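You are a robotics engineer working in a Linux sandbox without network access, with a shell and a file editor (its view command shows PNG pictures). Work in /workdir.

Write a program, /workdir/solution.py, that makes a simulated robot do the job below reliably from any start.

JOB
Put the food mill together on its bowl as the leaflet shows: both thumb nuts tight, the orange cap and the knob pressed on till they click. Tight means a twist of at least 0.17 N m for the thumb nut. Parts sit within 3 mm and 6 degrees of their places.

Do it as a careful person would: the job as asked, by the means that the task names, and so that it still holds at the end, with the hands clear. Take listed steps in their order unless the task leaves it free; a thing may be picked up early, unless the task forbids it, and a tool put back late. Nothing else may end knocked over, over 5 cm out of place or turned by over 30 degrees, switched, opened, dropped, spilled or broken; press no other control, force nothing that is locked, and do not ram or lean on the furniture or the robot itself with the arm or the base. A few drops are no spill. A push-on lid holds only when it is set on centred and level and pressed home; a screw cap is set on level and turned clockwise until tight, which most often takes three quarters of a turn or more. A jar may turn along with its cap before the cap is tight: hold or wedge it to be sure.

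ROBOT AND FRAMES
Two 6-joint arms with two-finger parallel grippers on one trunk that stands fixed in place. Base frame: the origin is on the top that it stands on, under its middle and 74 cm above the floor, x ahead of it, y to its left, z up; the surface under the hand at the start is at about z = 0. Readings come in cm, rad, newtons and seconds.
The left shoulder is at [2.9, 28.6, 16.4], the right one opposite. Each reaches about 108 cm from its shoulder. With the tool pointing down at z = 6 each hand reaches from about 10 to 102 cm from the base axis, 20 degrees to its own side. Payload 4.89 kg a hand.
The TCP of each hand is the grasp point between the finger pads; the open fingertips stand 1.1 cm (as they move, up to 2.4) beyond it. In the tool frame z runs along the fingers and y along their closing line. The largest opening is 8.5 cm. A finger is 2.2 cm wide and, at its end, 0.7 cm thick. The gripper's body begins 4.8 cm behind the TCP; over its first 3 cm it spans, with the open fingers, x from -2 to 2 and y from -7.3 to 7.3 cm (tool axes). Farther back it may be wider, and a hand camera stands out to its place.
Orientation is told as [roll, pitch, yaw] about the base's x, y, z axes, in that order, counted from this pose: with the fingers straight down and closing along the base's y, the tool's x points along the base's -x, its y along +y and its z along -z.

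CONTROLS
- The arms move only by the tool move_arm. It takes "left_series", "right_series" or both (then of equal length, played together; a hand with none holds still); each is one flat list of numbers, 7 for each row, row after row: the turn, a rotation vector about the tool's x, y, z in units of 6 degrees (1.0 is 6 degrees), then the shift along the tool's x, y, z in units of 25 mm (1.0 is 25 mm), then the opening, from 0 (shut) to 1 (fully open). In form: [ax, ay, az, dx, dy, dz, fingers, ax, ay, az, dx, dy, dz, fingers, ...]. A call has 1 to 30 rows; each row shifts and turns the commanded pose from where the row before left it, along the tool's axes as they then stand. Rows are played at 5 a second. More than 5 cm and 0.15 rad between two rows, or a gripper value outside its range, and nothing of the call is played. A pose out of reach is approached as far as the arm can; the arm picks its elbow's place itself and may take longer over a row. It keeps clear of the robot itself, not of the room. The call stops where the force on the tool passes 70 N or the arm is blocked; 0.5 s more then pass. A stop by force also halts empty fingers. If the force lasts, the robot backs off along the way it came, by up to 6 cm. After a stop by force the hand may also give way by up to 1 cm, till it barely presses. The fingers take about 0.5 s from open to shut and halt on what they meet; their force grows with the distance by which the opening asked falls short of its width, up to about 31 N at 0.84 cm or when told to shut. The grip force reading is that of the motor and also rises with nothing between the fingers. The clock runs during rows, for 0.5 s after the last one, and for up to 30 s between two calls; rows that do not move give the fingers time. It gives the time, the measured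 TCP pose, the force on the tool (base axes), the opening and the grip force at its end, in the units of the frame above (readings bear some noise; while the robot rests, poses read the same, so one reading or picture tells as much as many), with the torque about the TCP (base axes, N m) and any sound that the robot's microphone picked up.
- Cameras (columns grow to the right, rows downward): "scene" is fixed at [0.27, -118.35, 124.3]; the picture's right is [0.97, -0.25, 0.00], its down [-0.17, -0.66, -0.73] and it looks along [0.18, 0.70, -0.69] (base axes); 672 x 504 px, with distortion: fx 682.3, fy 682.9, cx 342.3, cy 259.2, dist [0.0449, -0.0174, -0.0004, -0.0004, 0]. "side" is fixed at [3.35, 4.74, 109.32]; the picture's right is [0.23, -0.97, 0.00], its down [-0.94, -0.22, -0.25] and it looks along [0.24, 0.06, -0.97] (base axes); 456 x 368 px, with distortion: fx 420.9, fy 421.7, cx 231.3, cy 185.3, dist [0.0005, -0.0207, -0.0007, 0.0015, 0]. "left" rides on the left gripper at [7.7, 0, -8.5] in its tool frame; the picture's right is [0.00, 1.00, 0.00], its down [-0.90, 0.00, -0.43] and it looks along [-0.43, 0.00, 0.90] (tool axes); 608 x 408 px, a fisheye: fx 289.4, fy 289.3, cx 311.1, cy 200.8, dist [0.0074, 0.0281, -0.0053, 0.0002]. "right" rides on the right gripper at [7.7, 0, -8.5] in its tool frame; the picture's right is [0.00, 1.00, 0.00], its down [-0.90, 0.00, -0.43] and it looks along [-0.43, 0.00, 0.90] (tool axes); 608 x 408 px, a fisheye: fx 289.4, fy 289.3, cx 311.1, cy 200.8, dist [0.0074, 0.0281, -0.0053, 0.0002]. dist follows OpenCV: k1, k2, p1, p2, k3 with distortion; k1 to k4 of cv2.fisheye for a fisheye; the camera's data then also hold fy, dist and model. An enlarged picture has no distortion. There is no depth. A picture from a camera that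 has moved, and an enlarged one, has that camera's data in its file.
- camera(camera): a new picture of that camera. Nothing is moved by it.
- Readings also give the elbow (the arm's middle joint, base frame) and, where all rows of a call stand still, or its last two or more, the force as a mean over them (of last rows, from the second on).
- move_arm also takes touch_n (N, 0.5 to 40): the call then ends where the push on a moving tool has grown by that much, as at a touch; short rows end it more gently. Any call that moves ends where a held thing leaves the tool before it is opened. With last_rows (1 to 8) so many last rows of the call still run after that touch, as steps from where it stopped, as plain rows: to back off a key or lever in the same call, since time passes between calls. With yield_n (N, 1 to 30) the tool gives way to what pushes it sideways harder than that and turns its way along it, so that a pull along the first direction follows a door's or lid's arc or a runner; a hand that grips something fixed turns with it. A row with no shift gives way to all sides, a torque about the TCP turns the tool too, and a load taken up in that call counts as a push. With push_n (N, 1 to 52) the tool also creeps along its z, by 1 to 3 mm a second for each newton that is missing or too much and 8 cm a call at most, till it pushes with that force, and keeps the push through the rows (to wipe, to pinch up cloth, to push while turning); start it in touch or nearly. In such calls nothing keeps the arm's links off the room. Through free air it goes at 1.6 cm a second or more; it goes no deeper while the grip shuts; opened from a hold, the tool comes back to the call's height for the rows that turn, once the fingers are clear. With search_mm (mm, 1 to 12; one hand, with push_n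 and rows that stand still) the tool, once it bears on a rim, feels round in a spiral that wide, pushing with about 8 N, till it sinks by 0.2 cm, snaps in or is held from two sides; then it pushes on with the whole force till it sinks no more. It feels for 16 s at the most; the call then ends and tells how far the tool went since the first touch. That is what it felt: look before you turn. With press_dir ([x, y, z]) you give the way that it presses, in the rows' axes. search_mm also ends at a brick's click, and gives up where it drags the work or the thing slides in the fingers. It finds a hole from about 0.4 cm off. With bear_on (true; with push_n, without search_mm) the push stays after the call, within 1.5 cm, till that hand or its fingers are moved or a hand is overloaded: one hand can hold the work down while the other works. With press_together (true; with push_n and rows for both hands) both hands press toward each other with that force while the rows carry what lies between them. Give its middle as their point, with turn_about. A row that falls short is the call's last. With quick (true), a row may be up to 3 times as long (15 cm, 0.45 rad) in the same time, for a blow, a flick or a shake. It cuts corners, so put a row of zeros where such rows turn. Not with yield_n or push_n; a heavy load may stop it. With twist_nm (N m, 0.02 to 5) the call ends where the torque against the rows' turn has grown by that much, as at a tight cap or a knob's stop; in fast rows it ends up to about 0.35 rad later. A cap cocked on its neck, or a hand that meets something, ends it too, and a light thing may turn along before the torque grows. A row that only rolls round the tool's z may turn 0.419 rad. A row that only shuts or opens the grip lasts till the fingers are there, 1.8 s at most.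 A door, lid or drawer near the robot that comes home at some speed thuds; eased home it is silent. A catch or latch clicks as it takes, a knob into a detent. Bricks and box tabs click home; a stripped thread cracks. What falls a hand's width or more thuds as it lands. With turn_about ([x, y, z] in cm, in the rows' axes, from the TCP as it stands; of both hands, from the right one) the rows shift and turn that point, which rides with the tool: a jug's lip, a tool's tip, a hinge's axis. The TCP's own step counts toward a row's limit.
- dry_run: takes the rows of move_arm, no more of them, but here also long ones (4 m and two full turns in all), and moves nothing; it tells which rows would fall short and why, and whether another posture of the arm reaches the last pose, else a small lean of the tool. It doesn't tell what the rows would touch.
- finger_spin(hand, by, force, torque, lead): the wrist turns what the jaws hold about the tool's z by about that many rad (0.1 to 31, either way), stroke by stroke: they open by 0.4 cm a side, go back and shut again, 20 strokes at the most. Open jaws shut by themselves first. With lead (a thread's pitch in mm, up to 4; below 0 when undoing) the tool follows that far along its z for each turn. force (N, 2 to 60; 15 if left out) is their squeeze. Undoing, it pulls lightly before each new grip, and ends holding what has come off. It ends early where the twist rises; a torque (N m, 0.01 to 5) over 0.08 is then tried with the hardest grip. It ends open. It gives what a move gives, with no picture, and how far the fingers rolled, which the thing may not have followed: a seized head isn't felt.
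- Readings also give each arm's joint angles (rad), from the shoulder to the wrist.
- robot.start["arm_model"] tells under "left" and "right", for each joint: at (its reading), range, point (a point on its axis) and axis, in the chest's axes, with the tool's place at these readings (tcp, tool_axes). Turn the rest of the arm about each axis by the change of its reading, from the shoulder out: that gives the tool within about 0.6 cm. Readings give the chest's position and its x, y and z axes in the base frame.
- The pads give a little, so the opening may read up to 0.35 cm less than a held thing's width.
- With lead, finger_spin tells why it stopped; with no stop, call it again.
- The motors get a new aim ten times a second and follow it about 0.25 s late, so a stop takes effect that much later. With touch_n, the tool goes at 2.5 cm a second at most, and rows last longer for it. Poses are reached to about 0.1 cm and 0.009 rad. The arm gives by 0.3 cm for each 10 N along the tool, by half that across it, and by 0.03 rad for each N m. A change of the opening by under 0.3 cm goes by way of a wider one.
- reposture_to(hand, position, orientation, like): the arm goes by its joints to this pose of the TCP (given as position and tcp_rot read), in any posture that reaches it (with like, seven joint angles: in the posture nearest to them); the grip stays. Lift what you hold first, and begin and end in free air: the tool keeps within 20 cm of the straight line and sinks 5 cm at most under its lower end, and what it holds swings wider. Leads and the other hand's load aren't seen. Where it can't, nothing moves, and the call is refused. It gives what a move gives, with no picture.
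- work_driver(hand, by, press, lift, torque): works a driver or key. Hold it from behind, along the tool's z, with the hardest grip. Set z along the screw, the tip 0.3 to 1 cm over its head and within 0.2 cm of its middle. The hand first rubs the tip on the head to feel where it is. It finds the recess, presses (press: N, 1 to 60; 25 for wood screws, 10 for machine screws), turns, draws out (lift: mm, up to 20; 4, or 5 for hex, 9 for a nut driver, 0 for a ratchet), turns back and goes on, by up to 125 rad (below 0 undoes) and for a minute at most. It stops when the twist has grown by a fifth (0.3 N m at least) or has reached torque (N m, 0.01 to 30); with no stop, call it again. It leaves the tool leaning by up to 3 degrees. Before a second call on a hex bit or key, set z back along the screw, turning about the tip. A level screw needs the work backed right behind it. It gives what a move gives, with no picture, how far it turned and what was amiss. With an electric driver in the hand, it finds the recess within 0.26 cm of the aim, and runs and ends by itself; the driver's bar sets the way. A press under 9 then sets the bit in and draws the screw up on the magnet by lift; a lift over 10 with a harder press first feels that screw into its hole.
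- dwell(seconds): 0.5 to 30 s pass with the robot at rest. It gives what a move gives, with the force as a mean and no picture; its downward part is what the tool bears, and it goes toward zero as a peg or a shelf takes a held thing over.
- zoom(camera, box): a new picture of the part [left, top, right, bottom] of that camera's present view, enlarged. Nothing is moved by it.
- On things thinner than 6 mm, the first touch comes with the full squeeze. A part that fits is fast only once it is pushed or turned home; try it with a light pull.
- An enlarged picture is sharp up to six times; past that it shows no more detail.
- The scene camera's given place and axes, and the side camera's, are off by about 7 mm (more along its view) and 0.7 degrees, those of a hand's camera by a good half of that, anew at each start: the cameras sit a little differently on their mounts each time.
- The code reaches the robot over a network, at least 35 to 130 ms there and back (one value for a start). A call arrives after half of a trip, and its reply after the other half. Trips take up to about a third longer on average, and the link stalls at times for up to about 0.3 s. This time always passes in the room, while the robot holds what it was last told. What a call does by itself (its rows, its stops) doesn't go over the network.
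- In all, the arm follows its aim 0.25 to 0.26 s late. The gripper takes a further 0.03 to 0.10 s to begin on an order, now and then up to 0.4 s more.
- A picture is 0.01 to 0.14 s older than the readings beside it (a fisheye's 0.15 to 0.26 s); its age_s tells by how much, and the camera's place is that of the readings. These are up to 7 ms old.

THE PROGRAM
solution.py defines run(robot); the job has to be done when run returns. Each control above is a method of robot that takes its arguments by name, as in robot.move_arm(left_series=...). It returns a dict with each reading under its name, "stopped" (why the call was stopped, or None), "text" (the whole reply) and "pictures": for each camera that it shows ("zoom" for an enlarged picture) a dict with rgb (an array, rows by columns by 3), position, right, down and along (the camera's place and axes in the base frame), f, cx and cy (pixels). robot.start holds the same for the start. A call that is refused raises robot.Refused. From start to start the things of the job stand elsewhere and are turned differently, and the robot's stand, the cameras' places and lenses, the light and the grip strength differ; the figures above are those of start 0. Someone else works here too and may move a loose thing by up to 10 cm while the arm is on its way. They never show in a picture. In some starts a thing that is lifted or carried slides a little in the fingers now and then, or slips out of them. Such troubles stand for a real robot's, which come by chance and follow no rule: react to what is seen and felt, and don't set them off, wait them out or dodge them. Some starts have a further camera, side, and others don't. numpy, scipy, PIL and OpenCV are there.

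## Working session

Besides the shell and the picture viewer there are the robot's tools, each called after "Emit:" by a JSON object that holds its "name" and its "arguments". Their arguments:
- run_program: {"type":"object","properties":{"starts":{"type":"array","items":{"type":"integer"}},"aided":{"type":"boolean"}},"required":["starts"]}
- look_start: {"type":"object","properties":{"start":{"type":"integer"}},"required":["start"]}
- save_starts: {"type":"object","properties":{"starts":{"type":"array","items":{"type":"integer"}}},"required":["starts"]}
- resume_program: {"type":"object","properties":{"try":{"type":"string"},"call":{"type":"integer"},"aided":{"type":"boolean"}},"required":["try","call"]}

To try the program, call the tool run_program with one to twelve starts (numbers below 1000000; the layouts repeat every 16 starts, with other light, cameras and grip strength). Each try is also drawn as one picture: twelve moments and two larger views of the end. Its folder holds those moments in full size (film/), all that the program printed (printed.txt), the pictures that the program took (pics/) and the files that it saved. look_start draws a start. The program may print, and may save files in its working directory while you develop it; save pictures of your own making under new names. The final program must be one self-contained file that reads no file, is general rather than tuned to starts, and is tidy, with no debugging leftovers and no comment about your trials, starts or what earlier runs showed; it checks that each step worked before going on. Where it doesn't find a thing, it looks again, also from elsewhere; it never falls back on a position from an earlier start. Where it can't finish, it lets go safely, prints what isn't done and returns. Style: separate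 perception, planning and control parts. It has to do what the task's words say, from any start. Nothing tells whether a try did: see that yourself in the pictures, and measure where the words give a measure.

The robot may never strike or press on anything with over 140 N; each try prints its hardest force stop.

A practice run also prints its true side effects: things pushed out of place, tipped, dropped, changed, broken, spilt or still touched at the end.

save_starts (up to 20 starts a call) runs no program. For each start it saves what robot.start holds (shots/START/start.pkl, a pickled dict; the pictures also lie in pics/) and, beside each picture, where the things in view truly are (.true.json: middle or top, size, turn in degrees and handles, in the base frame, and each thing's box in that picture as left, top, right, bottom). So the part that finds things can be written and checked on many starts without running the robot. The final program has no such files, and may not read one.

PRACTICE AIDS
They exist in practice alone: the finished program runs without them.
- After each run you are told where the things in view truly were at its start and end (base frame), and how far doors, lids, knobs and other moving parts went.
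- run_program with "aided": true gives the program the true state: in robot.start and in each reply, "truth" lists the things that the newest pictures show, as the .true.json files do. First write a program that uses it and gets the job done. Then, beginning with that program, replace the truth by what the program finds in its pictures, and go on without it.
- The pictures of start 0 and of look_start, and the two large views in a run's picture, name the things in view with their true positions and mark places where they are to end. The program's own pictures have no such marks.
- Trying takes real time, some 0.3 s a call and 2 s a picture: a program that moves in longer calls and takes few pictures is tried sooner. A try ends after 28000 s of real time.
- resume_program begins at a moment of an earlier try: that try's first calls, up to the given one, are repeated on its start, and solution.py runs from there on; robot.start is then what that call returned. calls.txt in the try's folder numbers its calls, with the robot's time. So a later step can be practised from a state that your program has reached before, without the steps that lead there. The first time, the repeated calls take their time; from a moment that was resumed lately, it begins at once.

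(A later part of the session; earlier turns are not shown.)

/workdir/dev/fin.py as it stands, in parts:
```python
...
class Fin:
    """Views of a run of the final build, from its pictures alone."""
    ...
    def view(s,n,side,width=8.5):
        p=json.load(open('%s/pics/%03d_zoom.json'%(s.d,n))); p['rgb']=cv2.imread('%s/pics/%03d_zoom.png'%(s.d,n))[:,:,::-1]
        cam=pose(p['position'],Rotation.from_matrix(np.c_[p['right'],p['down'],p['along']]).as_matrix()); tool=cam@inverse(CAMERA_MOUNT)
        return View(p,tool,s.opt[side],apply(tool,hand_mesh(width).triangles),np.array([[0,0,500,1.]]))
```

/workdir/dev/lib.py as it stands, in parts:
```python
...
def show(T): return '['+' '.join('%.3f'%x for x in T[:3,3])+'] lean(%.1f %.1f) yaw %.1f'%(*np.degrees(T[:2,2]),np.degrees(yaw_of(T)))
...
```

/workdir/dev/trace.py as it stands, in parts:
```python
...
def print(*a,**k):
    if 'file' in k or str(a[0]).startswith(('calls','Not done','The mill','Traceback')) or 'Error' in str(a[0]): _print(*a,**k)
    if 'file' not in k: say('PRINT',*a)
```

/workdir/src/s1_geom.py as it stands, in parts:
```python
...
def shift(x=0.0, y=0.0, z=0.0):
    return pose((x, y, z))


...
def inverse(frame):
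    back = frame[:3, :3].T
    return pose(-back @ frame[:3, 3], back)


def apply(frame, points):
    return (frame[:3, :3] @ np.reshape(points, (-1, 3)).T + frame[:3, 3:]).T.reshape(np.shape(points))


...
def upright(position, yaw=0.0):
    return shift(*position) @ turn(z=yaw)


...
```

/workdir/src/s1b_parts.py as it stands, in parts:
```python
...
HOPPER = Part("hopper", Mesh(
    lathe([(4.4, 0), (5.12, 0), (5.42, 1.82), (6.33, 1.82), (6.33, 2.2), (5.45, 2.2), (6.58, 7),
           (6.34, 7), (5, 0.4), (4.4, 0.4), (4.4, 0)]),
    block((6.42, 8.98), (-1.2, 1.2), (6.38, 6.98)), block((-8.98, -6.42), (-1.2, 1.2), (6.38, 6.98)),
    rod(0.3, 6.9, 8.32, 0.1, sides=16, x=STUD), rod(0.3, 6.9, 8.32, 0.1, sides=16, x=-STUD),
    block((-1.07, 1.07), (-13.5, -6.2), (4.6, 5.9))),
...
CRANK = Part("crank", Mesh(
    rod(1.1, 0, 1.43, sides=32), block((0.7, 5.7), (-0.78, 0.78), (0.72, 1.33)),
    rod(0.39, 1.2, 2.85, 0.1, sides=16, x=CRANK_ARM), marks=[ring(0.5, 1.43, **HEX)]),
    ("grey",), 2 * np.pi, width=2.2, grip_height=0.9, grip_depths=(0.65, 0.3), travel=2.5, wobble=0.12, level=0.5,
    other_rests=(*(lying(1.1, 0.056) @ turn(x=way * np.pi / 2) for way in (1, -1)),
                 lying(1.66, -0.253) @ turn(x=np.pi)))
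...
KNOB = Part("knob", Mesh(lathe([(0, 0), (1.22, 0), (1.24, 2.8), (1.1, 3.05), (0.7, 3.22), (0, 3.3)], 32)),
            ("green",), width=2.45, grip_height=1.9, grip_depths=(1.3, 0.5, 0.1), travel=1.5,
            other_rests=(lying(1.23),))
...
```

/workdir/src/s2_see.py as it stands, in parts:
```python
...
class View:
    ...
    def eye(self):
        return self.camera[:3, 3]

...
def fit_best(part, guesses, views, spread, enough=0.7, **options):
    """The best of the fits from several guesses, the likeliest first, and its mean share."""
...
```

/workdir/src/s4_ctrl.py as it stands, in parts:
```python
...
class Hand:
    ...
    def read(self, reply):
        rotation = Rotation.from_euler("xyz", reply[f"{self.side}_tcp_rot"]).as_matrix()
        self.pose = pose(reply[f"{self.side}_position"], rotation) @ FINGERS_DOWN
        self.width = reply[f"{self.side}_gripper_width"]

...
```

Emit:
{"name": "run_program", "arguments": {"starts": [89,100,101,102,103,104,105,106,107,108,109,110]}}

```text
start 89: the program ran to its end; ended at 1175 s after 567 calls; force stops 0; side effects: none; picture: runs/040_start89/film.png
truly, at the start (base frame, cm): puree bowl middle [26.2, 9.6, 3.5], turned -165.0 degrees; mill hopper middle [26.6, 39.1, 4.6], turned -90.0 degrees; sieve disc middle [23.1, 25.1, 1.7], turned -90.0 degrees; mill paddle middle [14.4, -16.4, 4.8], turned 166.0 degrees; spacer sleeve middle [27.5, -2.2, 1.8], turned 0.0 degrees; bridge bar middle [25.0, -18.0, 1.6], turned -90.0 degrees; mill crank middle [28.1, -35.4, 1.2], turned -173.0 degrees; thumb nut middle [33.7, -18.2, 1.2], turned 24.0 degrees; thumb nut middle [16.5, -1.7, 0.8], turned 58.0 degrees; shaft cap middle [34.3, -23.9, 1.2], turned 54.0 degrees; crank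 knob middle [15.3, -28.1, 1.7], turned 169.0 degrees; crank tray middle [28.0, -18.0, 1.2], turned -90.0 degrees; food mill leaflet middle [52.4, 3.1, 13.3], turned -88.0 degrees
truly, at the end (base frame, cm): puree bowl middle [26.0, 9.5, 3.5], turned -164.0 degrees; mill hopper middle [27.2, 6.4, 9.4], turned 21.0 degrees; sieve disc middle [26.0, 9.5, 6.9], turned -113.0 degrees; mill paddle middle [24.9, 9.1, 10.6], turned 20.0 degrees; spacer sleeve middle [26.0, 9.5, 10.4], turned 7.0 degrees; bridge bar middle [26.0, 9.5, 12.5], turned 20.0 degrees; mill crank middle [28.2, 10.3, 14.1], turned 20.0 degrees; thumb nut middle [33.2, 12.3, 13.6], turned 91.0 degrees; thumb nut middle [18.8, 6.9, 13.6], turned 40.0 degrees; shaft cap middle [26.0, 9.5, 15.2], turned 75.0 degrees; crank knob middle [30.4, 11.1, 15.6], turned 25.0 degrees; hopper tray middle [27.0, 33.9, 0.6], turned -90.0 degrees; crank tray middle [28.0, -18.0, 1.2], turned -90.0 degrees; folded yellow baby t-shirt middle [17.0, -65.5, 3.0], turned -89.0 degrees; folded yellow baby t-shirt middle [17.8, -65.2, 1.0], turned -91.0 degrees
The mill is assembled.

start 100: the program ran to its end; ended at 1135 s after 579 calls; force stops 0; side effects: none; picture: runs/040_start100/film.png
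truly, at the start (base frame, cm): puree bowl middle [22.7, 10.1, 3.5], turned -87.0 degrees; mill hopper middle [37.8, 48.0, 4.6], turned -98.0 degrees; sieve disc middle [32.2, 34.6, 1.7], turned -98.0 degrees; mill paddle middle [17.3, -4.8, 4.7], turned -131.0 degrees; spacer sleeve middle [57.9, -13.0, 1.8], turned -19.0 degrees; bridge bar middle [35.0, -13.0, 1.6], turned -90.0 degrees; mill crank middle [21.5, -20.2, 1.2], turned 76.0 degrees; thumb nut middle [38.4, 18.6, 0.8], turned -91.0 degrees; thumb nut middle [28.6, 22.4, 0.8], turned 151.0 degrees; shaft cap middle [32.7, 8.8, 0.8], turned -154.0 degrees; crank knob middle [44.4, 10.3, 1.7], turned 40.0 degrees; food mill leaflet middle [62.7, 14.0, 13.3], turned -88.0 degrees; hopper tray middle [37.4, 42.8, 0.6], turned -98.0 degrees; crank tray middle [38.0, -13.0, 1.2], turned -90.0 degrees
truly, at the end (base frame, cm): puree bowl middle [22.7, 10.1, 3.5], turned -86.0 degrees; mill hopper middle [23.4, 6.9, 9.4], turned 11.0 degrees; sieve disc middle [22.6, 10.3, 6.9], turned -129.0 degrees; mill paddle middle [21.5, 10.1, 10.6], turned 11.0 degrees; spacer sleeve middle [22.7, 10.3, 10.4], turned 22.0 degrees; bridge bar middle [22.8, 10.3, 12.5], turned 11.0 degrees; mill crank middle [25.1, 10.8, 14.1], turned 12.0 degrees; thumb nut middle [30.3, 11.7, 13.6], turned -141.0 degrees; thumb nut middle [15.2, 8.8, 13.6], turned 143.0 degrees; shaft cap middle [22.8, 10.4, 15.2], turned 157.0 degrees; crank knob middle [27.4, 11.3, 15.6], turned 37.0 degrees; hopper tray middle [37.4, 42.8, 0.6], turned -98.0 degrees; folded yellow baby t-shirt middle [27.0, -60.5, 3.0], turned -89.0 degrees; folded yellow baby t-shirt middle [27.8, -60.2, 1.0], turned -91.0 degrees; crank tray middle [38.0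, -13.0, 1.2], turned -90.0 degrees; yellow baby t-shirt middle [6.2, -62.8, 3.1]
sieve disc: the sieve disc is no longer where it was
The mill is assembled.

start 101: the program ran to its end; ended at 999 s after 520 calls; force stops 0; side effects: none; picture: runs/040_start101/film.png
truly, at the start (base frame, cm): puree bowl middle [22.4, 6.4, 3.5], turned 47.0 degrees; mill hopper middle [37.8, 41.7, 4.6], turned -90.0 degrees; sieve disc middle [34.4, 27.7, 1.7], turned -90.0 degrees; mill paddle middle [42.1, -32.1, 4.7], turned -166.0 degrees; spacer sleeve middle [43.7, -9.1, 2.2], turned 15.0 degrees; bridge bar middle [35.0, -18.0, 1.6], turned -90.0 degrees; mill crank middle [42.5, 13.5, 1.2], turned 157.0 degrees; thumb nut middle [21.0, -10.1, 0.8], turned 154.0 degrees; thumb nut middle [40.8, -14.1, 1.2], turned -28.0 degrees; shaft cap middle [22.7, -27.8, 0.8], turned -17.0 degrees; crank knob middle [30.7, -35.2, 1.7], turned -82.0 degrees; crank tray middle [38.0, -18.0, 1.2], turned -90.0 degrees; food mill leaflet middle [62.7, 7.0, 13.3], turned -91.0 degrees; hopper tray middle [38.3, 36.5, 0.6], turned -90.0 degrees
truly, at the end (base frame, cm): puree bowl middle [22.5, 6.4, 3.5], turned 47.0 degrees; mill hopper middle [23.7, 9.6, 9.4], turned 159.0 degrees; sieve disc middle [22.5, 6.3, 6.9], turned -142.0 degrees; mill paddle middle [23.5, 5.8, 10.6], turned 154.0 degrees; spacer sleeve middle [22.4, 6.4, 10.4], turned 37.0 degrees; bridge bar middle [22.4, 6.4, 12.5], turned 159.0 degrees; mill crank middle [20.3, 7.4, 14.1], turned 154.0 degrees; thumb nut middle [15.2, 9.2, 13.6], turned 153.0 degrees; thumb nut middle [29.6, 3.7, 13.6], turned -7.0 degrees; shaft cap middle [22.5, 6.4, 15.1], turned 34.0 degrees;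 crank knob middle [18.3, 8.4, 15.7], turned -31.0 degrees; hopper tray middle [38.3, 36.5, 0.6], turned -90.0 degrees; crank tray middle [38.0, -18.0, 1.2], turned -90.0 degrees; folded yellow baby t-shirt middle [27.0, -65.5, 3.0], turned -89.0 degrees; folded yellow baby t-shirt middle [27.8, -65.2, 1.0], turned -91.0 degrees
The mill is assembled.

start 102: the program ran to its end; ended at 1143 s after 577 calls; force stops 0; side effects: none; picture: runs/040_start102/film.png
truly, at the start (base frame, cm): puree bowl middle [37.8, 5.6, 3.5], turned -121.0 degrees; mill hopper middle [38.4, 38.1, 4.6], turned -90.0 degrees; sieve disc middle [34.8, 24.1, 1.7], turned -90.0 degrees; mill paddle middle [18.8, -22.6, 4.7], turned 143.0 degrees; spacer sleeve middle [40.0, -20.4, 2.2], turned 62.0 degrees; bridge bar middle [35.0, -23.0, 1.6], turned -90.0 degrees; mill crank middle [57.5, -25.7, 1.2], turned 174.0 degrees; thumb nut middle [25.9, 8.1, 0.8], turned -58.0 degrees; thumb nut middle [30.2, -7.5, 0.8], turned 39.0 degrees; shaft cap middle [36.3, -37.1, 0.8], turned 140.0 degrees; crank knob middle [30.9, -40.3, 1.7], turned 57.0 degrees; crank tray middle [38.0, -23.0, 1.2], turned -90.0 degrees; food mill leaflet middle [62.2, 6.8, 13.3], turned -89.0 degrees
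truly, at the end (base frame, cm): puree bowl middle [38.0, 5.6, 3.5], turned -121.0 degrees; mill hopper middle [39.1, 8.7, 9.4], turned 157.0 degrees; sieve disc middle [37.9, 5.5, 6.9], turned -115.0 degrees; mill paddle middle [38.9, 5.0, 10.6], turned 155.0 degrees; spacer sleeve middle [37.9, 5.5, 10.4], turned 58.0 degrees; bridge bar middle [37.8, 5.6, 12.5], turned 157.0 degrees; mill crank middle [35.7, 6.6, 14.1], turned 154.0 degrees; thumb nut middle [44.9, 2.6, 13.6], turned -129.0 degrees; thumb nut middle [30.7, 8.5, 13.6], turned 9.0 degrees; shaft cap middle [37.8, 5.6, 15.2], turned -94.0 degrees; crank knob middle [33.6, 7.6, 15.6], turned 120.0 degrees; hopper tray middle [38.8, 32.9, 0.6], turned -90.0 degrees; crank tray middle [38.0, -23.0, 1.2], turned -90.0 degrees; folded yellow baby t-shirt middle [27.0, -70.5, 3.0], turned -89.0 degrees; folded yellow baby t-shirt middle [27.8, -70.2, 1.0], turned -91.0 degrees
The mill is assembled.

start 103: the program ran to its end; ended at 1008 s after 516 calls; force stops 0; side effects: none; picture: runs/040_start103/film.png
truly, at the start (base frame, cm): puree bowl middle [27.0, 4.3, 3.5], turned -131.0 degrees; mill hopper middle [35.5, 42.7, 4.6], turned 154.0 degrees; sieve disc middle [33.8, 23.0, 1.7], turned -85.0 degrees; mill paddle middle [42.5, -16.3, 5.1], turned -90.0 degrees; spacer sleeve middle [51.9, -24.7, 1.8], turned 16.0 degrees; bridge bar middle [35.0, -23.0, 1.6], turned -90.0 degrees; mill crank middle [29.4, -40.4, 1.2], turned -32.0 degrees; thumb nut middle [19.7, -19.6, 0.8], turned 85.0 degrees; thumb nut middle [21.8, -9.4, 0.8], turned -140.0 degrees; shaft cap middle [23.5, -20.1, 0.8], turned -3.0 degrees; crank knob middle [40.1, -4.2, 1.7], turned 157.0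 degrees; food mill leaflet middle [62.5, 2.1, 13.3], turned -91.0 degrees; crank tray middle [38.0, -23.0, 1.2], turned -90.0 degrees; hopper tray middle [37.0, 32.1, 0.6], turned -85.0 degrees
truly, at the end (base frame, cm): puree bowl middle [26.8, 4.3, 3.5], turned -132.0 degrees; mill hopper middle [27.1, 7.7, 9.4], turned 173.0 degrees; sieve disc middle [26.8, 4.3, 6.9], turned -122.0 degrees; mill paddle middle [27.9, 4.3, 10.6], turned 177.0 degrees; spacer sleeve middle [26.7, 4.3, 10.4], turned 72.0 degrees; bridge bar middle [26.7, 4.3, 12.5], turned 173.0 degrees; mill crank middle [24.4, 4.5, 14.1], turned 177.0 degrees; thumb nut middle [19.1, 5.2, 13.6], turned 79.0 degrees; thumb nut middle [34.4, 3.4, 13.6], turned 177.0 degrees; shaft cap middle [26.8, 4.4, 15.1], turned 20.0 degrees; crank knob middle [22.1, 4.6, 15.7], turned 151.0 degrees; hopper tray middle [37.0, 32.1, 0.6], turned -85.0 degrees; crank tray middle [38.0, -23.0, 1.2], turned -90.0 degrees; folded yellow baby t-shirt middle [27.0, -70.5, 3.0], turned -89.0 degrees; folded yellow baby t-shirt middle [27.8, -70.2, 1.0], turned -91.0 degrees
The mill is assembled.

start 104: the program ran to its end; ended at 1269 s after 640 calls; force stops 0; side effects: none; picture: runs/040_start104/film.png
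truly, at the start (base frame, cm): puree bowl middle [28.7, 13.7, 3.5], turned 146.0 degrees; mill hopper middle [33.3, 46.2, 4.6], turned -93.0 degrees; sieve disc middle [28.8, 32.5, 1.7], turned -93.0 degrees; mill paddle middle [41.7, -7.5, 5.1], turned 177.0 degrees; spacer sleeve middle [42.4, 6.4, 1.8], turned 47.0 degrees; bridge bar middle [30.0, -13.0, 1.6], turned -90.0 degrees; mill crank middle [16.7, -1.1, 1.2], turned -55.0 degrees; thumb nut middle [15.8, -13.1, 0.8], turned 127.0 degrees; thumb nut middle [45.3, -17.0, 0.8], turned -124.0 degrees; shaft cap middle [39.6, -19.7, 1.2], turned -58.0 degrees; crank knob middle [41.4, 14.5, 1.7], turned 135.0 degrees; food mill leaflet middle [57.6, 10.9, 13.3], turned -90.0 degrees; hopper tray middle [33.4, 41.0, 0.6], turned -93.0 degrees; crank tray middle [33.0, -13.0, 1.2], turned -90.0 degrees
truly, at the end (base frame, cm): puree bowl middle [28.7, 13.8, 3.5], turned 147.0 degrees; mill hopper middle [28.6, 10.5, 9.4], turned -1.0 degrees; sieve disc middle [28.7, 14.0, 6.9], turned -141.0 degrees; mill paddle middle [27.5, 14.1, 10.6], turned -4.0 degrees; spacer sleeve middle [28.7, 14.0, 10.4], turned 43.0 degrees; bridge bar middle [28.7, 13.9, 12.5], turned -1.0 degrees; mill crank middle [31.0, 13.8, 14.1], turned -5.0 degrees; thumb nut middle [36.3, 13.8, 13.6], turned -132.0 degrees; thumb nut middle [20.9, 14.0, 13.6], turned -99.0 degrees; shaft cap middle [28.7, 14.0, 15.2], turned -15.0 degrees; crank knob middle [33.4, 13.6, 15.6], turned -166.0 degrees; hopper tray middle [33.4, 41.0, 0.6], turned -93.0 degrees; folded yellow baby t-shirt middle [22.0, -60.5, 3.0], turned -89.0 degrees; folded yellow baby t-shirt middle [22.8, -60.2, 1.0], turned -91.0 degrees; crank tray middle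 [33.0, -13.0, 1.2], turned -90.0 degrees
thumb nut: the thumb nut is no longer where it was
thumb nut: the thumb nut is no longer where it was
The mill is assembled.

start 105: the program ran to its end; ended at 1375 s after 759 calls; force stops 0; side effects: none; picture: runs/040_start105/film.png
truly, at the start (base frame, cm): puree bowl middle [26.2, 9.6, 3.5], turned -165.0 degrees; mill hopper middle [26.6, 39.1, 4.6], turned -90.0 degrees; sieve disc middle [23.1, 25.1, 1.7], turned -90.0 degrees; mill paddle middle [14.4, -16.4, 4.8], turned 166.0 degrees; spacer sleeve middle [27.5, -2.2, 1.8], turned 0.0 degrees; bridge bar middle [25.0, -18.0, 1.6], turned -90.0 degrees; mill crank middle [28.1, -35.4, 1.2], turned -173.0 degrees; thumb nut middle [33.7, -18.2, 1.2], turned 24.0 degrees; thumb nut middle [16.5, -1.7, 0.8], turned 58.0 degrees; shaft cap middle [34.3, -23.9, 1.2], turned 54.0 degrees; crank knob middle [15.3, -28.1, 1.7], turned 169.0 degrees; crank tray middle [28.0, -18.0, 1.2], turned -90.0 degrees; food mill leaflet middle [52.4, 3.1, 13.3], turned -88.0 degrees; hopper tray middle [27.0, 33.9, 0.6], turned -90.0 degrees
truly, at the end (base frame, cm): puree bowl middle [26.2, 9.6, 3.5], turned -165.0 degrees; mill hopper middle [27.6, 6.5, 9.4], turned 25.0 degrees; sieve disc middle [26.0, 9.6, 6.9], turned -110.0 degrees; mill paddle middle [25.0, 9.2, 10.7], turned 23.0 degrees; spacer sleeve middle [26.1, 9.6, 10.4], turned 10.0 degrees; bridge bar middle [26.2, 9.7, 12.5], turned 24.0 degrees; mill crank middle [28.4, 10.6, 14.1], turned 23.0 degrees; thumb nut middle [19.2, 6.4, 13.6], turned 31.0 degrees; thumb nut middle [33.1, 12.9, 13.6], turned 53.0 degrees; shaft cap middle [26.3, 9.7, 15.2], turned 77.0 degrees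; crank knob middle [30.6, 11.5, 15.5], turned -5.0 degrees; hopper tray middle [27.0, 33.9, 0.6], turned -90.0 degrees; crank tray middle [28.0, -18.0, 1.2], turned -90.0 degrees; folded yellow baby t-shirt middle [17.0, -65.5, 3.0], turned -89.0 degrees; folded yellow baby t-shirt middle [17.8, -65.2, 1.0], turned -91.0 degrees
orange cap: the orange cap is no longer where it was
knob: it does not go down to its seat
The mill is assembled.

start 106: the program ran to its end; ended at 1061 s after 539 calls; force stops 0; side effects: none; picture: runs/040_start106/film.png
truly, at the start (base frame, cm): puree bowl middle [23.7, 8.4, 3.5], turned -129.0 degrees; mill hopper middle [38.3, 40.1, 4.6], turned -88.0 degrees; sieve disc middle [35.2, 26.0, 1.7], turned -88.0 degrees; mill paddle middle [45.7, 1.8, 4.7], turned -173.0 degrees; spacer sleeve middle [48.4, 12.2, 1.8], turned -37.0 degrees; bridge bar middle [35.0, -18.0, 1.6], turned -90.0 degrees; mill crank middle [19.0, -24.0, 1.2], turned -118.0 degrees; thumb nut middle [25.8, -14.8, 0.8], turned -19.0 degrees; thumb nut middle [24.5, -3.1, 0.8], turned -9.0 degrees; shaft cap middle [45.4, -8.4, 1.2], turned -38.0 degrees; crank knob middle [20.5, -30.5, 1.7], turned 175.0 degrees; crank tray middle [38.0, -18.0, 1.2], turned -90.0 degrees; food mill leaflet middle [62.9, 15.2, 13.3], turned -90.0 degrees; hopper tray middle [38.9, 35.0, 0.6], turned -88.0 degrees
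truly, at the end (base frame, cm): puree bowl middle [23.6, 8.4, 3.5], turned -129.0 degrees; mill hopper middle [24.6, 11.7, 9.4], turned 161.0 degrees; sieve disc middle [23.6, 8.5, 6.9], turned -121.0 degrees; mill paddle middle [24.7, 8.2, 10.6], turned 162.0 degrees; spacer sleeve middle [23.6, 8.6, 10.4], turned -56.0 degrees; bridge bar middle [23.5, 8.5, 12.5], turned 161.0 degrees; mill crank middle [21.2, 9.3, 14.1], turned 162.0 degrees; thumb nut middle [30.8, 6.0, 13.6], turned 10.0 degrees; thumb nut middle [16.2, 10.9, 13.6], turned 1.0 degrees; shaft cap middle [23.5, 8.6, 15.2], turned -58.0 degrees; crank knob middle [19.0, 10.1, 15.6], turned 154.0 degrees; hopper tray middle [38.9, 35.0, 0.6], turned -88.0 degrees; crank tray middle [38.0, -18.0, 1.2], turned -90.0 degrees; folded yellow baby t-shirt middle [27.0, -65.5, 3.0], turned -89.0 degrees; folded yellow baby t-shirt middle [27.8, -65.2, 1.0], turned -91.0 degrees
The mill is assembled.

start 107: the program ran to its end; ended at 1078 s after 564 calls; force stops 0; side effects: none; picture: runs/040_start107/film.png
truly, at the start (base frame, cm): puree bowl middle [24.5, 3.1, 3.5], turned -81.0 degrees; mill hopper middle [36.4, 39.5, 4.6], turned 165.0 degrees; sieve disc middle [30.6, 18.6, 1.7], turned -88.0 degrees; mill paddle middle [37.5, -16.3, 5.1], turned -90.0 degrees; spacer sleeve middle [29.5, -7.0, 1.8], turned -116.0 degrees; bridge bar middle [30.0, -23.0, 1.6], turned -90.0 degrees; mill crank middle [43.2, -40.3, 1.2], turned -75.0 degrees; thumb nut middle [38.9, 3.9, 0.8], turned 49.0 degrees; thumb nut middle [15.2, -16.6, 0.8], turned -43.0 degrees; shaft cap middle [20.6, -16.2, 0.8], turned 176.0 degrees; crank knob middle [37.7, -28.1, 2.1], turned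 95.0 degrees; crank tray middle [33.0, -23.0, 1.2], turned -90.0 degrees; food mill leaflet middle [57.9, 1.5, 13.3], turned -90.0 degrees; folded yellow baby t-shirt middle [22.0, -70.5, 3.0], turned -89.0 degrees; folded yellow baby t-shirt middle [22.8, -70.2, 1.0], turned -91.0 degrees
truly, at the end (base frame, cm): puree bowl middle [24.6, 3.0, 3.5], turned -81.0 degrees; mill hopper middle [25.4, 6.4, 9.4], turned 170.0 degrees; sieve disc middle [24.9, 2.9, 6.9], turned -43.0 degrees; mill paddle middle [26.0, 2.7, 10.6], turned 169.0 degrees; spacer sleeve middle [24.9, 2.9, 10.4], turned -127.0 degrees; bridge bar middle [24.8, 3.0, 12.5], turned 171.0 degrees; mill crank middle [22.5, 3.4, 14.1], turned 170.0 degrees; thumb nut middle [32.4, 1.7, 13.6], turned -99.0 degrees; thumb nut middle [17.2, 4.3, 13.6], turned -41.0 degrees; shaft cap middle [24.9, 2.9, 15.1], turned -134.0 degrees; crank knob middle [20.3, 3.8, 15.7], turned 145.0 degrees; hopper tray middle [34.3, 27.5, 0.6], turned -88.0 degrees; crank tray middle [33.0, -23.0, 1.2], turned -90.0 degrees; folded yellow baby t-shirt middle [22.0, -70.5, 3.0], turned -89.0 degrees; folded yellow baby t-shirt middle [22.8, -70.2, 1.0], turned -91.0 degrees
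sieve disc: the sieve disc slipped out of the fingers
sieve disc: the left arm was stopped: stopped in row 1 (left hand): the held thing left the tool; the commanded pose is now the measured one
The mill is assembled.

start 108: the program ran to its end; ended at 1311 s after 642 calls; force stops 0; side effects: none; picture: runs/040_start108/film.png
truly, at the start (base frame, cm): puree bowl middle [37.6, 16.6, 3.5], turned -93.0 degrees; mill hopper middle [34.0, 49.1, 4.6], turned -91.0 degrees; sieve disc middle [34.2, 32.6, 1.7], turned -91.0 degrees; mill paddle middle [21.8, 13.1, 4.7], turned 81.0 degrees; spacer sleeve middle [38.9, -8.6, 2.2], turned 148.0 degrees; bridge bar middle [34.6, -13.9, 1.6], turned -89.0 degrees; mill crank middle [17.5, -20.7, 1.2], turned 19.0 degrees; thumb nut middle [25.9, 20.6, 0.8], turned 1.0 degrees; thumb nut middle [34.0, 6.9, 0.8], turned -90.0 degrees; shaft cap middle [35.6, -35.7, 0.8], turned 70.0 degrees; crank knob middle [46.0, 1.3, 1.7], turned 145.0 degrees; crank tray middle [37.6, -13.8, 1.2], turned -89.0 degrees; food mill leaflet middle [61.8, 11.5, 13.3], turned -87.0 degrees; hopper tray middle [38.3, 41.3, 0.6], turned -91.0 degrees
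truly, at the end (base frame, cm): puree bowl middle [37.7, 16.5, 3.5], turned -94.0 degrees; mill hopper middle [35.3, 14.2, 9.4], turned -47.0 degrees; sieve disc middle [37.7, 16.6, 6.9], turned -122.0 degrees; mill paddle middle [36.9, 17.3, 10.7], turned -44.0 degrees; spacer sleeve middle [37.8, 16.5, 10.4], turned 163.0 degrees; bridge bar middle [37.8, 16.4, 12.5], turned -48.0 degrees; mill crank middle [39.6, 14.8, 14.1], turned -44.0 degrees; thumb nut middle [43.0, 10.8, 13.6], turned -40.0 degrees; thumb nut middle [32.6, 22.1, 13.6], turned -168.0 degrees; shaft cap middle [37.9, 16.4, 15.2], turned 130.0 degrees; crank knob middle [41.3, 13.1, 15.5], turned 18.0 degrees; hopper tray middle [38.3, 41.3, 0.6], turned -91.0 degrees; folded yellow baby t-shirt middle [27.0, -60.5, 3.0], turned -89.0 degrees; folded yellow baby t-shirt middle [27.8, -60.2, 1.0], turned -91.0 degrees; crank tray middle [37.6, -13.8, 1.2], turned -89.0 degrees; yellow baby t-shirt middle [6.2, -62.8, 3.1]
knob: the knob is no longer where it was
The mill is assembled.

start 109: the program ran to its end; ended at 1176 s after 618 calls; force stops 0; side effects: none; picture: runs/040_start109/film.png
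truly, at the start (base frame, cm): puree bowl middle [19.4, 8.3, 3.5], turned 69.0 degrees; mill hopper middle [28.7, 41.8, 4.6], turned -178.0 degrees; sieve disc middle [29.4, 25.1, 1.7], turned -86.0 degrees; mill paddle middle [37.5, -11.3, 5.1], turned -90.0 degrees; spacer sleeve middle [21.3, -2.6, 1.8], turned -7.0 degrees; bridge bar middle [30.0, -18.0, 1.6], turned -90.0 degrees; mill crank middle [51.4, -18.9, 1.2], turned 170.0 degrees; thumb nut middle [16.9, -20.1, 0.8], turned -159.0 degrees; thumb nut middle [36.2, 3.9, 0.8], turned -129.0 degrees; shaft cap middle [24.6, -27.6, 1.2], turned 65.0 degrees; crank knob middle [17.2, -7.6, 1.7], turned 126.0 degrees; food mill leaflet middle [58.1, 6.7, 13.3], turned -89.0 degrees; crank tray middle [33.0, -18.0, 1.2], turned -90.0 degrees; hopper tray middle [32.8, 34.2, 0.6], turned -86.0 degrees
truly, at the end (base frame, cm): puree bowl middle [19.3, 8.5, 3.5], turned 69.0 degrees; mill hopper middle [18.7, 5.1, 9.4], turned -9.0 degrees; sieve disc middle [19.3, 8.5, 6.9], turned -110.0 degrees; mill paddle middle [18.1, 8.6, 10.6], turned -8.0 degrees; spacer sleeve middle [19.3, 8.5, 10.4], turned 135.0 degrees; bridge bar middle [19.3, 8.6, 12.5], turned -9.0 degrees; mill crank middle [21.7, 8.2, 14.1], turned -8.0 degrees; thumb nut middle [11.6, 9.7, 13.6], turned 106.0 degrees; thumb nut middle [26.8, 7.3, 13.6], turned -157.0 degrees; shaft cap middle [19.3, 8.5, 15.2], turned 101.0 degrees; crank knob middle [24.0, 7.9, 15.7], turned 146.0 degrees; hopper tray middle [32.8, 34.2, 0.6], turned -86.0 degrees; crank tray middle [33.0, -18.0, 1.2], turned -90.0 degrees; folded yellow baby t-shirt middle [22.0, -65.5, 3.0], turned -89.0 degrees; folded yellow baby t-shirt middle [22.8, -65.2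, 1.0], turned -91.0 degrees
sleeve: the sleeve is no longer where it was
thumb nut: the thumb nut is no longer where it was
The mill is assembled.

start 110: the program ran to its end; ended at 1033 s after 503 calls; force stops 0; side effects: none; picture: runs/040_start110/film.png
truly, at the start (base frame, cm): puree bowl middle [30.7, -4.3, 3.5], turned -88.0 degrees; mill hopper middle [38.2, 27.5, 4.6], turned -88.0 degrees; sieve disc middle [35.1, 13.4, 1.7], turned -88.0 degrees; mill paddle middle [59.9, -34.5, 4.7], turned -83.0 degrees; spacer sleeve middle [48.8, -1.5, 1.8], turned -10.0 degrees; bridge bar middle [35.0, -28.0, 1.6], turned -90.0 degrees; mill crank middle [17.1, -4.8, 1.2], turned 87.0 degrees; thumb nut middle [45.4, -10.5, 0.8], turned -166.0 degrees; thumb nut middle [22.3, -14.8, 0.8], turned 71.0 degrees; shaft cap middle [43.3, -2.9, 0.8], turned 22.0 degrees; crank knob middle [39.8, -21.0, 2.1], turned -7.0 degrees; food mill leaflet middle [62.6, -3.5, 13.3], turned -91.0 degrees; hopper tray middle [38.8, 22.3, 0.6], turned -88.0 degrees; crank tray middle [38.0, -28.0, 1.2], turned -90.0 degrees
truly, at the end (base frame, cm): puree bowl middle [30.6, -4.3, 3.5], turned -88.0 degrees; mill hopper middle [30.5, -0.9, 9.4], turned 179.0 degrees; sieve disc middle [30.6, -4.4, 6.9], turned -150.0 degrees; mill paddle middle [31.7, -4.4, 10.6], turned 179.0 degrees; spacer sleeve middle [30.5, -4.4, 10.4], turned -26.0 degrees; bridge bar middle [30.4, -4.3, 12.5], turned 179.0 degrees; mill crank middle [28.1, -4.4, 14.1], turned 180.0 degrees; thumb nut middle [38.2, -4.5, 13.6], turned 174.0 degrees; thumb nut middle [22.8, -4.2, 13.6], turned -3.0 degrees; shaft cap middle [30.4, -4.4, 15.2], turned -98.0 degrees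; crank knob middle [25.7, -4.4, 15.6], turned 20.0 degrees; crank tray middle [38.0, -28.0, 1.2], turned -90.0 degrees; hopper tray middle [38.8, 22.3, 0.6], turned -88.0 degrees
The mill is assembled.
```

View /workdir/runs/040_start105/film.png

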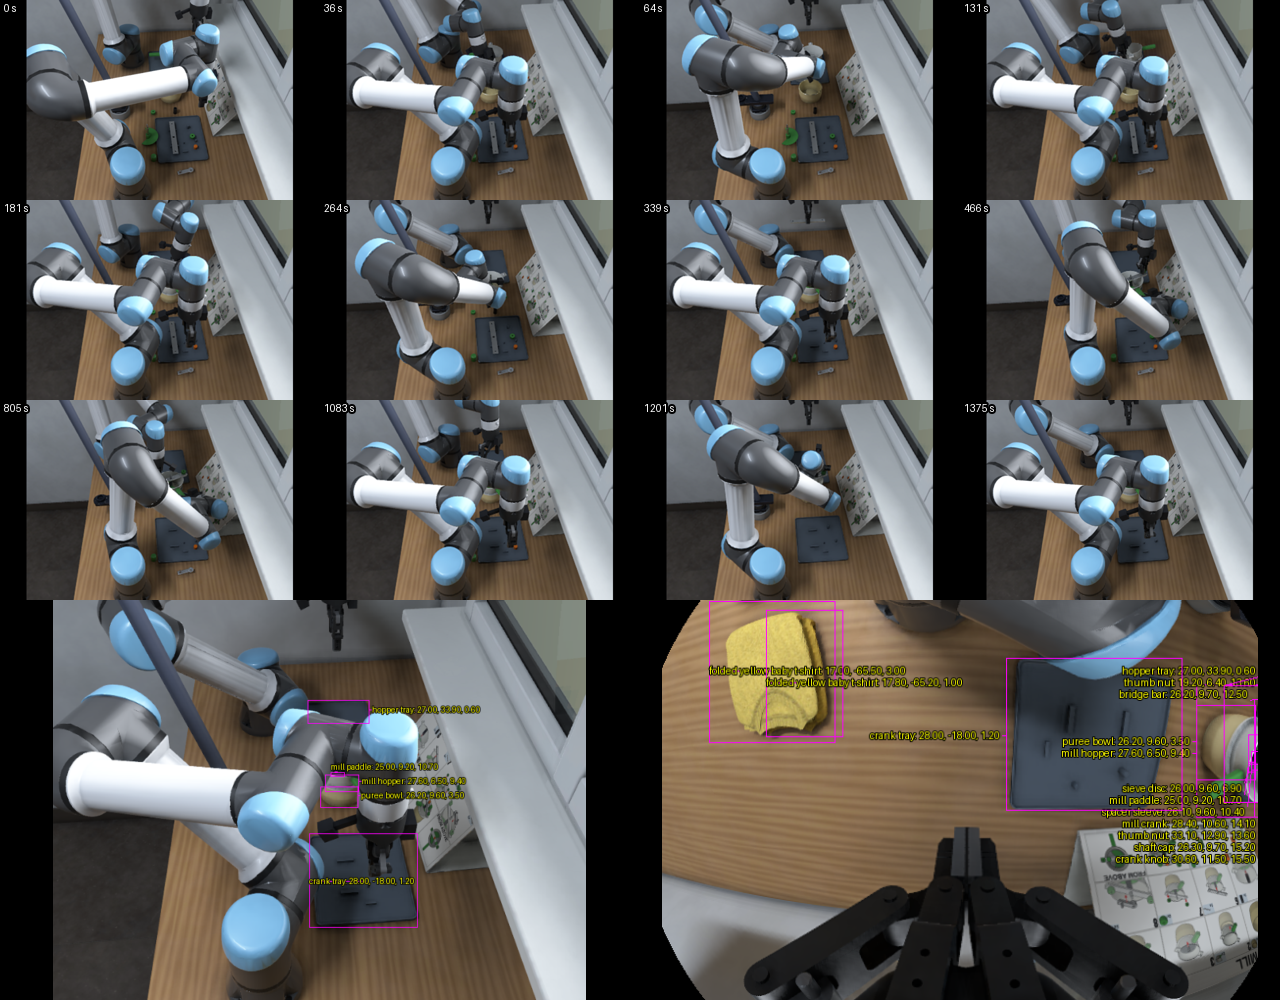

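```bash
cd /workdir; cat dev/fin.py; cat /tmp/m.py; ls runs/040_start105; ls runs/040_start105/pics | grep png | tail -70 | tr '\n' ' '; awk '{print $1":"$2":"substr($4,1,2)}' runs/040_start105/calls.txt | sed -n 545,760p | tr '\n' ' '
```

```text
exec(open('/workdir/dev/ctx.py').read())
import json
class Fin:
    """Views of a run of the final build, from its pictures alone."""
    def __init__(s,d):
        s.d='/workdir/runs/'+d; s.ns=sorted(int(f.split('/')[-1].split('_')[0]) for f in glob.glob(s.d+'/pics/*zoom.png')); s.opt={'left':Optics(),'right':Optics()}
        bowl=None
        for side,ov,cal in (('left',s.ns[:5],s.ns[10:14]),('right',s.ns[5:10],s.ns[14:18])):
            s.opt[side].balance([s.view(n,side) for n in ov]); vs=[s.view(n,side) for n in cal]
            g=np.mean([v.on_level(v.size/2,3.5) for v in vs],0)
            m,f,sh=fit_mount(upright([*g[:2],0]),vs); s.opt[side].mount=m; print(side,show(f),round(sh,2))
    def view(s,n,side,width=8.5):
        p=json.load(open('%s/pics/%03d_zoom.json'%(s.d,n))); p['rgb']=cv2.imread('%s/pics/%03d_zoom.png'%(s.d,n))[:,:,::-1]
        cam=pose(p['position'],Rotation.from_matrix(np.c_[p['right'],p['down'],p['along']]).as_matrix()); tool=cam@inverse(CAMERA_MOUNT)
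        return View(p,tool,s.opt[side],apply(tool,hand_mesh(width).triangles),np.array([[0,0,500,1.]]))
import cv2,sys,numpy as np
d=sys.argv[1]; ims=[cv2.resize(cv2.imread(f'/workdir/runs/{d}/pics/{int(n):03d}_zoom.png'),(330,330),interpolation=cv2.INTER_AREA) for n in sys.argv[2:]]
for im,n in zip(ims,sys.argv[2:]): cv2.putText(im,n,(5,20),0,.7,(0,255,255),2)
ims+=[ims[0]*0]*(-len(ims)%4); cv2.imwrite('/workdir/v/m.png',np.vstack([np.hstack(ims[i:i+4]) for i in range(0,len(ims),4)]))
calls.txt
film
film.png
pics
printed.txt
solution.py
535_zoom.png 539_zoom.png 540_zoom.png 543_zoom.png 547_zoom.png 551_zoom.png 554_zoom.png 555_zoom.png 558_zoom.png 559_zoom.png 563_zoom.png 566_zoom.png 567_zoom.png 570_zoom.png 571_zoom.png 576_zoom.png 579_zoom.png 583_zoom.png 584_zoom.png 587_zoom.png 591_zoom.png 597_zoom.png 600_zoom.png 602_zoom.png 603_zoom.png 620_zoom.png 621_zoom.png 624_zoom.png 625_zoom.png 628_zoom.png 629_zoom.png 632_zoom.png 636_zoom.png 642_zoom.png 646_zoom.png 648_zoom.png 649_zoom.png 722_zoom.png 725_zoom.png 726_zoom.png 729_zoom.png 730_zoom.png 734_zoom.png 737_zoom.png 738_zoom.png 741_zoom.png 742_zoom.png 746_zoom.png 749_zoom.png 753_zoom.png 756_zoom.png 760_zoom.png 766_zoom.png 769_zoom.png 771_zoom.png 772_zoom.png 791_zoom.png 792_zoom.png 795_zoom.png 796_zoom.png 800_zoom.png 801_zoom.png 802_zoom.png 803_zoom.png 804_zoom.png 807_zoom.png 808_zoom.png 809_zoom.png 810_zoom.png 811_zoom.png 545:1111.1:mo 546:1112.5:mo 547:1113.5:dw 548:1113.6:zo 549:1118.8:mo 550:1119.8:dw 551:1119.9:zo 552:1121.0:dw 553:1121.0:zo 554:1121.1:zo 555:1122.3:mo 556:1123.5:mo 557:1124.7:mo 558:1126.5:mo 559:1128.1:mo 560:1129.1:mo 561:1130.5:mo 562:1132.2:mo 563:1133.2:mo 564:1134.2:mo 565:1135.1:mo 566:1137.0:mo 567:1138.6:mo 568:1140.8:mo 569:1141.9:dw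 570:1141.9:zo 571:1142.0:zo 572:1144.2:mo 573:1145.2:dw 574:1145.3:zo 575:1145.4:zo 576:1149.6:mo 577:1150.6:dw 578:1150.7:zo 579:1150.7:zo 580:1155.7:mo 581:1156.7:dw 582:1156.8:zo 583:1161.8:mo 584:1163.2:mo 585:1164.2:dw 586:1164.3:zo 587:1166.6:mo 588:1167.6:mo 589:1169.0:mo 590:1170.3:mo 591:1171.4:dw 592:1171.4:zo 593:1172.2:mo 594:1178.5:mo 595:1179.5:dw 596:1179.6:zo 597:1180.7:dw 598:1180.8:zo 599:1180.9:zo 600:1182.1:mo 601:1183.3:mo 602:1184.2:mo 603:1185.4:mo 604:1186.9:mo 605:1187.9:mo 606:1188.8:mo 607:1189.8:mo 608:1191.1:mo 609:1192.0:mo 610:1193.0:mo 611:1194.0:mo 612:1195.3:mo 613:1196.2:mo 614:1197.2:mo 615:1198.1:mo 616:1199.4:mo 617:1200.3:mo 618:1201.4:mo 619:1202.4:mo 620:1203.7:mo 621:1204.6:mo 622:1205.8:mo 623:1206.7:mo 624:1207.9:mo 625:1208.9:mo 626:1209.8:mo 627:1210.8:mo 628:1212.0:mo 629:1213.0:mo 630:1214.0:mo 631:1214.9:mo 632:1216.2:mo 633:1217.2:mo 634:1218.2:mo 635:1219.1:mo 636:1220.5:mo 637:1221.4:mo 638:1222.4:mo 639:1223.3:mo 640:1224.6:mo 641:1225.6:mo 642:1226.6:mo 643:1227.5:mo 644:1228.8:mo 645:1229.7:mo 646:1230.7:mo 647:1231.7:mo 648:1232.9:mo 649:1233.8:mo 650:1234.8:mo 651:1235.8:mo 652:1237.0:mo 653:1238.0:mo 654:1238.9:mo 655:1239.9:mo 656:1241.2:mo 657:1242.2:mo 658:1243.2:mo 659:1244.1:mo 660:1245.4:mo 661:1247.9:mo 662:1254.8:mo 663:1258.0:mo 664:1260.9:mo 665:1262.3:mo 666:1263.4:mo 667:1269.6:mo 668:1270.8:mo 669:1271.9:dw 670:1271.9:zo 671:1273.1:mo 672:1274.2:dw 673:1274.2:zo 674:1274.3:zo 675:1276.5:mo 676:1277.6:dw 677:1277.6:zo 678:1277.7:zo 679:1279.9:mo 680:1281.5:mo 681:1282.5:dw 682:1282.6:zo 683:1283.8:mo 684:1284.8:dw 685:1284.9:zo 686:1285.0:zo 687:1287.2:mo 688:1288.3:dw 689:1288.4:zo 690:1288.5:zo 691:1290.7:mo 692:1294.8:mo 693:1295.8:dw 694:1295.9:zo 695:1298.9:mo 696:1300.0:dw 697:1300.0:zo 698:1304.3:mo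 699:1306.9:mo 700:1308.0:dw 701:1308.1:zo 702:1310.5:mo 703:1311.5:dw 704:1311.6:zo 705:1313.5:mo 706:1315.5:mo 707:1316.5:dw 708:1316.6:zo 709:1318.9:mo 710:1319.8:mo 711:1321.2:mo 712:1322.5:mo 713:1323.6:dw 714:1323.7:zo 715:1329.1:mo 716:1330.2:dw 717:1330.2:zo 718:1331.3:dw 719:1331.4:zo 720:1331.5:zo 721:1332.5:mo 722:1333.4:mo 723:1334.4:mo 724:1335.3:mo 725:1337.8:mo 726:1339.1:mo 727:1340.3:mo 728:1341.5:mo 729:1342.9:mo 730:1345.5:mo 731:1346.5:mo 732:1347.4:mo 733:1348.4:mo 734:1350.5:mo 735:1352.1:mo 736:1353.9:mo 737:1355.0:dw 738:1355.0:zo 739:1355.1:zo 740:1358.9:mo 741:1360.0:dw 742:1360.0:zo 743:1360.1:zo 744:1363.6:mo 745:1366.7:mo 746:1367.7:dw 747:1367.8:zo 748:1367.8:zo 749:1367.9:zo 750:1368.0:zo 751:1368.0:zo 752:1371.1:mo 753:1372.1:dw 754:1372.2:zo 755:1372.2:zo 756:1372.3:zo 757:1372.4:zo 758:1372.4:zo 759:1375.1:mo 
```

```bash
cd /workdir; python3 /tmp/m.py 040_start105 632 636 642 646 648 649 766 769 771 772 792 807
```

```text
(no output)
```

View /workdir/v/m.png

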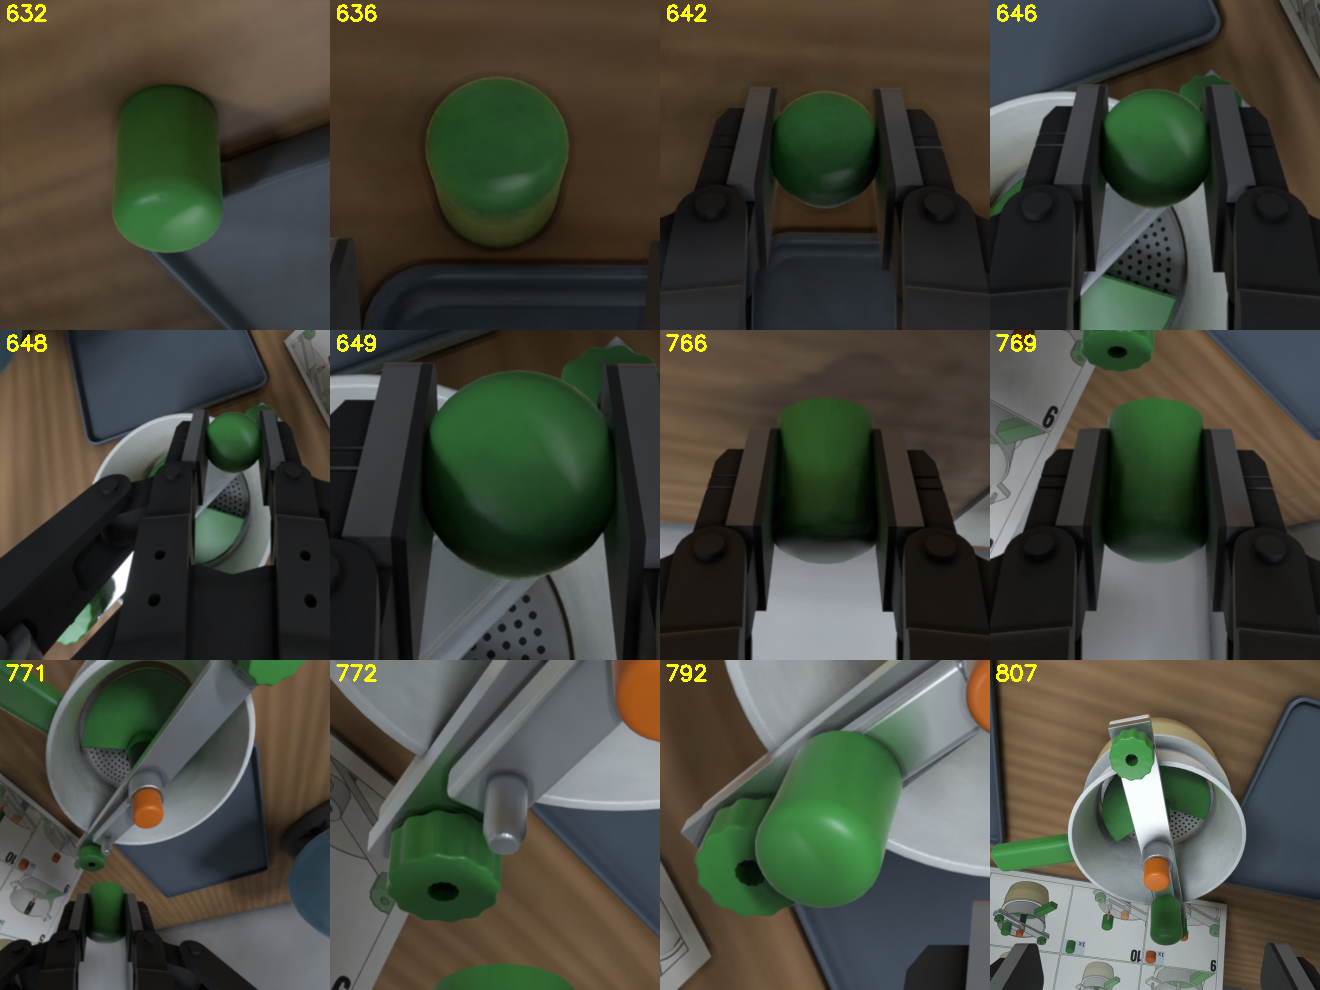

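```bash
cd /workdir; cat > /tmp/a105.py <<'E'
exec(open('/workdir/dev/fin.py').read())
F=Fin('040_start105')
def best(part,guess,views,spread,**k):
    f,s=fit_best(part,guess,views,spread,0.9,**k); return f,s
H=upright((26.2,9.65,5.2),np.radians(24.5))
for ns in ((620,624),(648,),(771,),(791,795)):
    vs=[F.view(n,'right',2.4 if n in (648,771) else 0) for n in ns]
    f,s=best(HOPPER,[H],vs,[.5,.5,1e-3,1e-3,1e-3,.05],reach=.6); print(ns,'hopper',show(f),round(s,2))
    if len(ns)>1 or ns==(771,):
        f,s=best(CRANK,[upright((26.25,9.7,12.8),np.radians(a)) for a in (23,15,30,8,38)],vs,[.15,.15,.1,.03,.03,.1]); print('   crank',show(f),round(s,2),'post',apply(f,(4.6,0,2.4)))
vs=[F.view(n,'right',4.1) for n in (628,632,636)]
f,s=best(KNOB,[upright((15.3,-28.1,0))],vs[1:],[.5,.5,.3,.01,.01,1e-4]); print('knob on bench',show(f),round(s,2))
for n in (636,642,646,648,649,766,769,772):
    v=F.view(n,'right',2.4); print(n,'tool',show(v.tool),v.tool[:3,2].round(3),'eye',v.eye.round(1))
v=F.view(642,'right',2.4); at=inverse(v.tool)@shift(z=3)@f
for n in (642,646):
    v=F.view(n,'right',2.4); g,s=best(KNOB,[shift(z=-d)@v.tool@at for d in (0,.4,.8,1.2)],[v],[.1,.1,.25,.015,.015,1e-4]); print(n,'expected',show(v.tool@at),'fit',show(g),round(s,2))
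E
OMP_NUM_THREADS=1 python3 /tmp/a105.py; python3 /tmp/m.py 040_start105 570 571 620 621 624 625 725 729
```

```text
left [26.129 9.647 -0.002] lean(0.0 0.0) yaw 0.0 0.78
right [26.213 9.553 0.011] lean(0.0 0.0) yaw 0.0 0.72
(620, 624) hopper [26.202 9.580 5.200] lean(0.0 0.0) yaw 24.9 0.49
   crank [26.224 9.580 12.867] lean(3.8 1.0) yaw 24.1 0.51 post [30.571 11.498 14.951]
(648,) hopper [26.539 9.742 5.200] lean(0.0 0.0) yaw 25.6 0.39
(771,) hopper [26.251 9.558 5.200] lean(0.0 0.0) yaw 26.4 0.44
   crank [26.262 9.561 12.880] lean(4.0 2.9) yaw 22.0 0.51 post [30.678 11.403 14.885]
(791, 795) hopper [26.148 9.575 5.200] lean(0.0 0.0) yaw 25.0 0.51
   crank [26.310 9.738 12.771] lean(1.7 1.5) yaw 21.3 0.42 post [30.667 11.469 14.994]
knob on bench [15.280 -28.196 -0.008] lean(0.9 -0.2) yaw 0.0 0.78
636 tool [19.741 -28.086 6.162] lean(-40.5 -0.0) yaw 179.7 [-0.707 -0.    -0.707] eye [ 20.5 -28.1  18.2]
642 tool [15.985 -28.289 5.492] lean(-40.6 -0.3) yaw -179.8 [-0.708 -0.006 -0.706] eye [ 16.8 -28.3  17.6]
646 tool [30.352 10.640 21.604] lean(14.3 38.1) yaw 69.4 [ 0.25   0.665 -0.704] eye [30.   9.9 33.7]
648 tool [30.353 10.639 21.604] lean(14.3 38.1) yaw 69.4 [ 0.25   0.665 -0.704] eye [30.   9.9 33.7]
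649 tool [30.352 10.639 21.604] lean(14.3 38.1) yaw 69.4 [ 0.25   0.665 -0.704] eye [30.   9.9 33.7]
766 tool [45.488 -28.137 5.870] lean(27.7 7.1) yaw -165.4 [ 0.483  0.124 -0.867] eye [ 34.4 -31.1   9.8]
769 tool [30.293 10.923 21.362] lean(16.1 23.3) yaw -125.2 [ 0.281  0.406 -0.87 ] eye [23.8  1.5 25.3]
772 tool [30.293 10.923 21.362] lean(16.1 23.3) yaw -125.2 [ 0.281  0.406 -0.87 ] eye [23.8  1.5 25.3]
642 expected [15.280 -28.196 2.992] lean(0.9 -0.2) yaw 0.0 fit [15.232 -28.298 2.760] lean(0.7 -0.5) yaw 0.0 0.86
646 expected [30.698 11.271 19.105] lean(-0.7 -0.8) yaw -111.0 fit [30.596 11.403 18.751] lean(-0.1 -0.7) yaw -111.0 0.85
```

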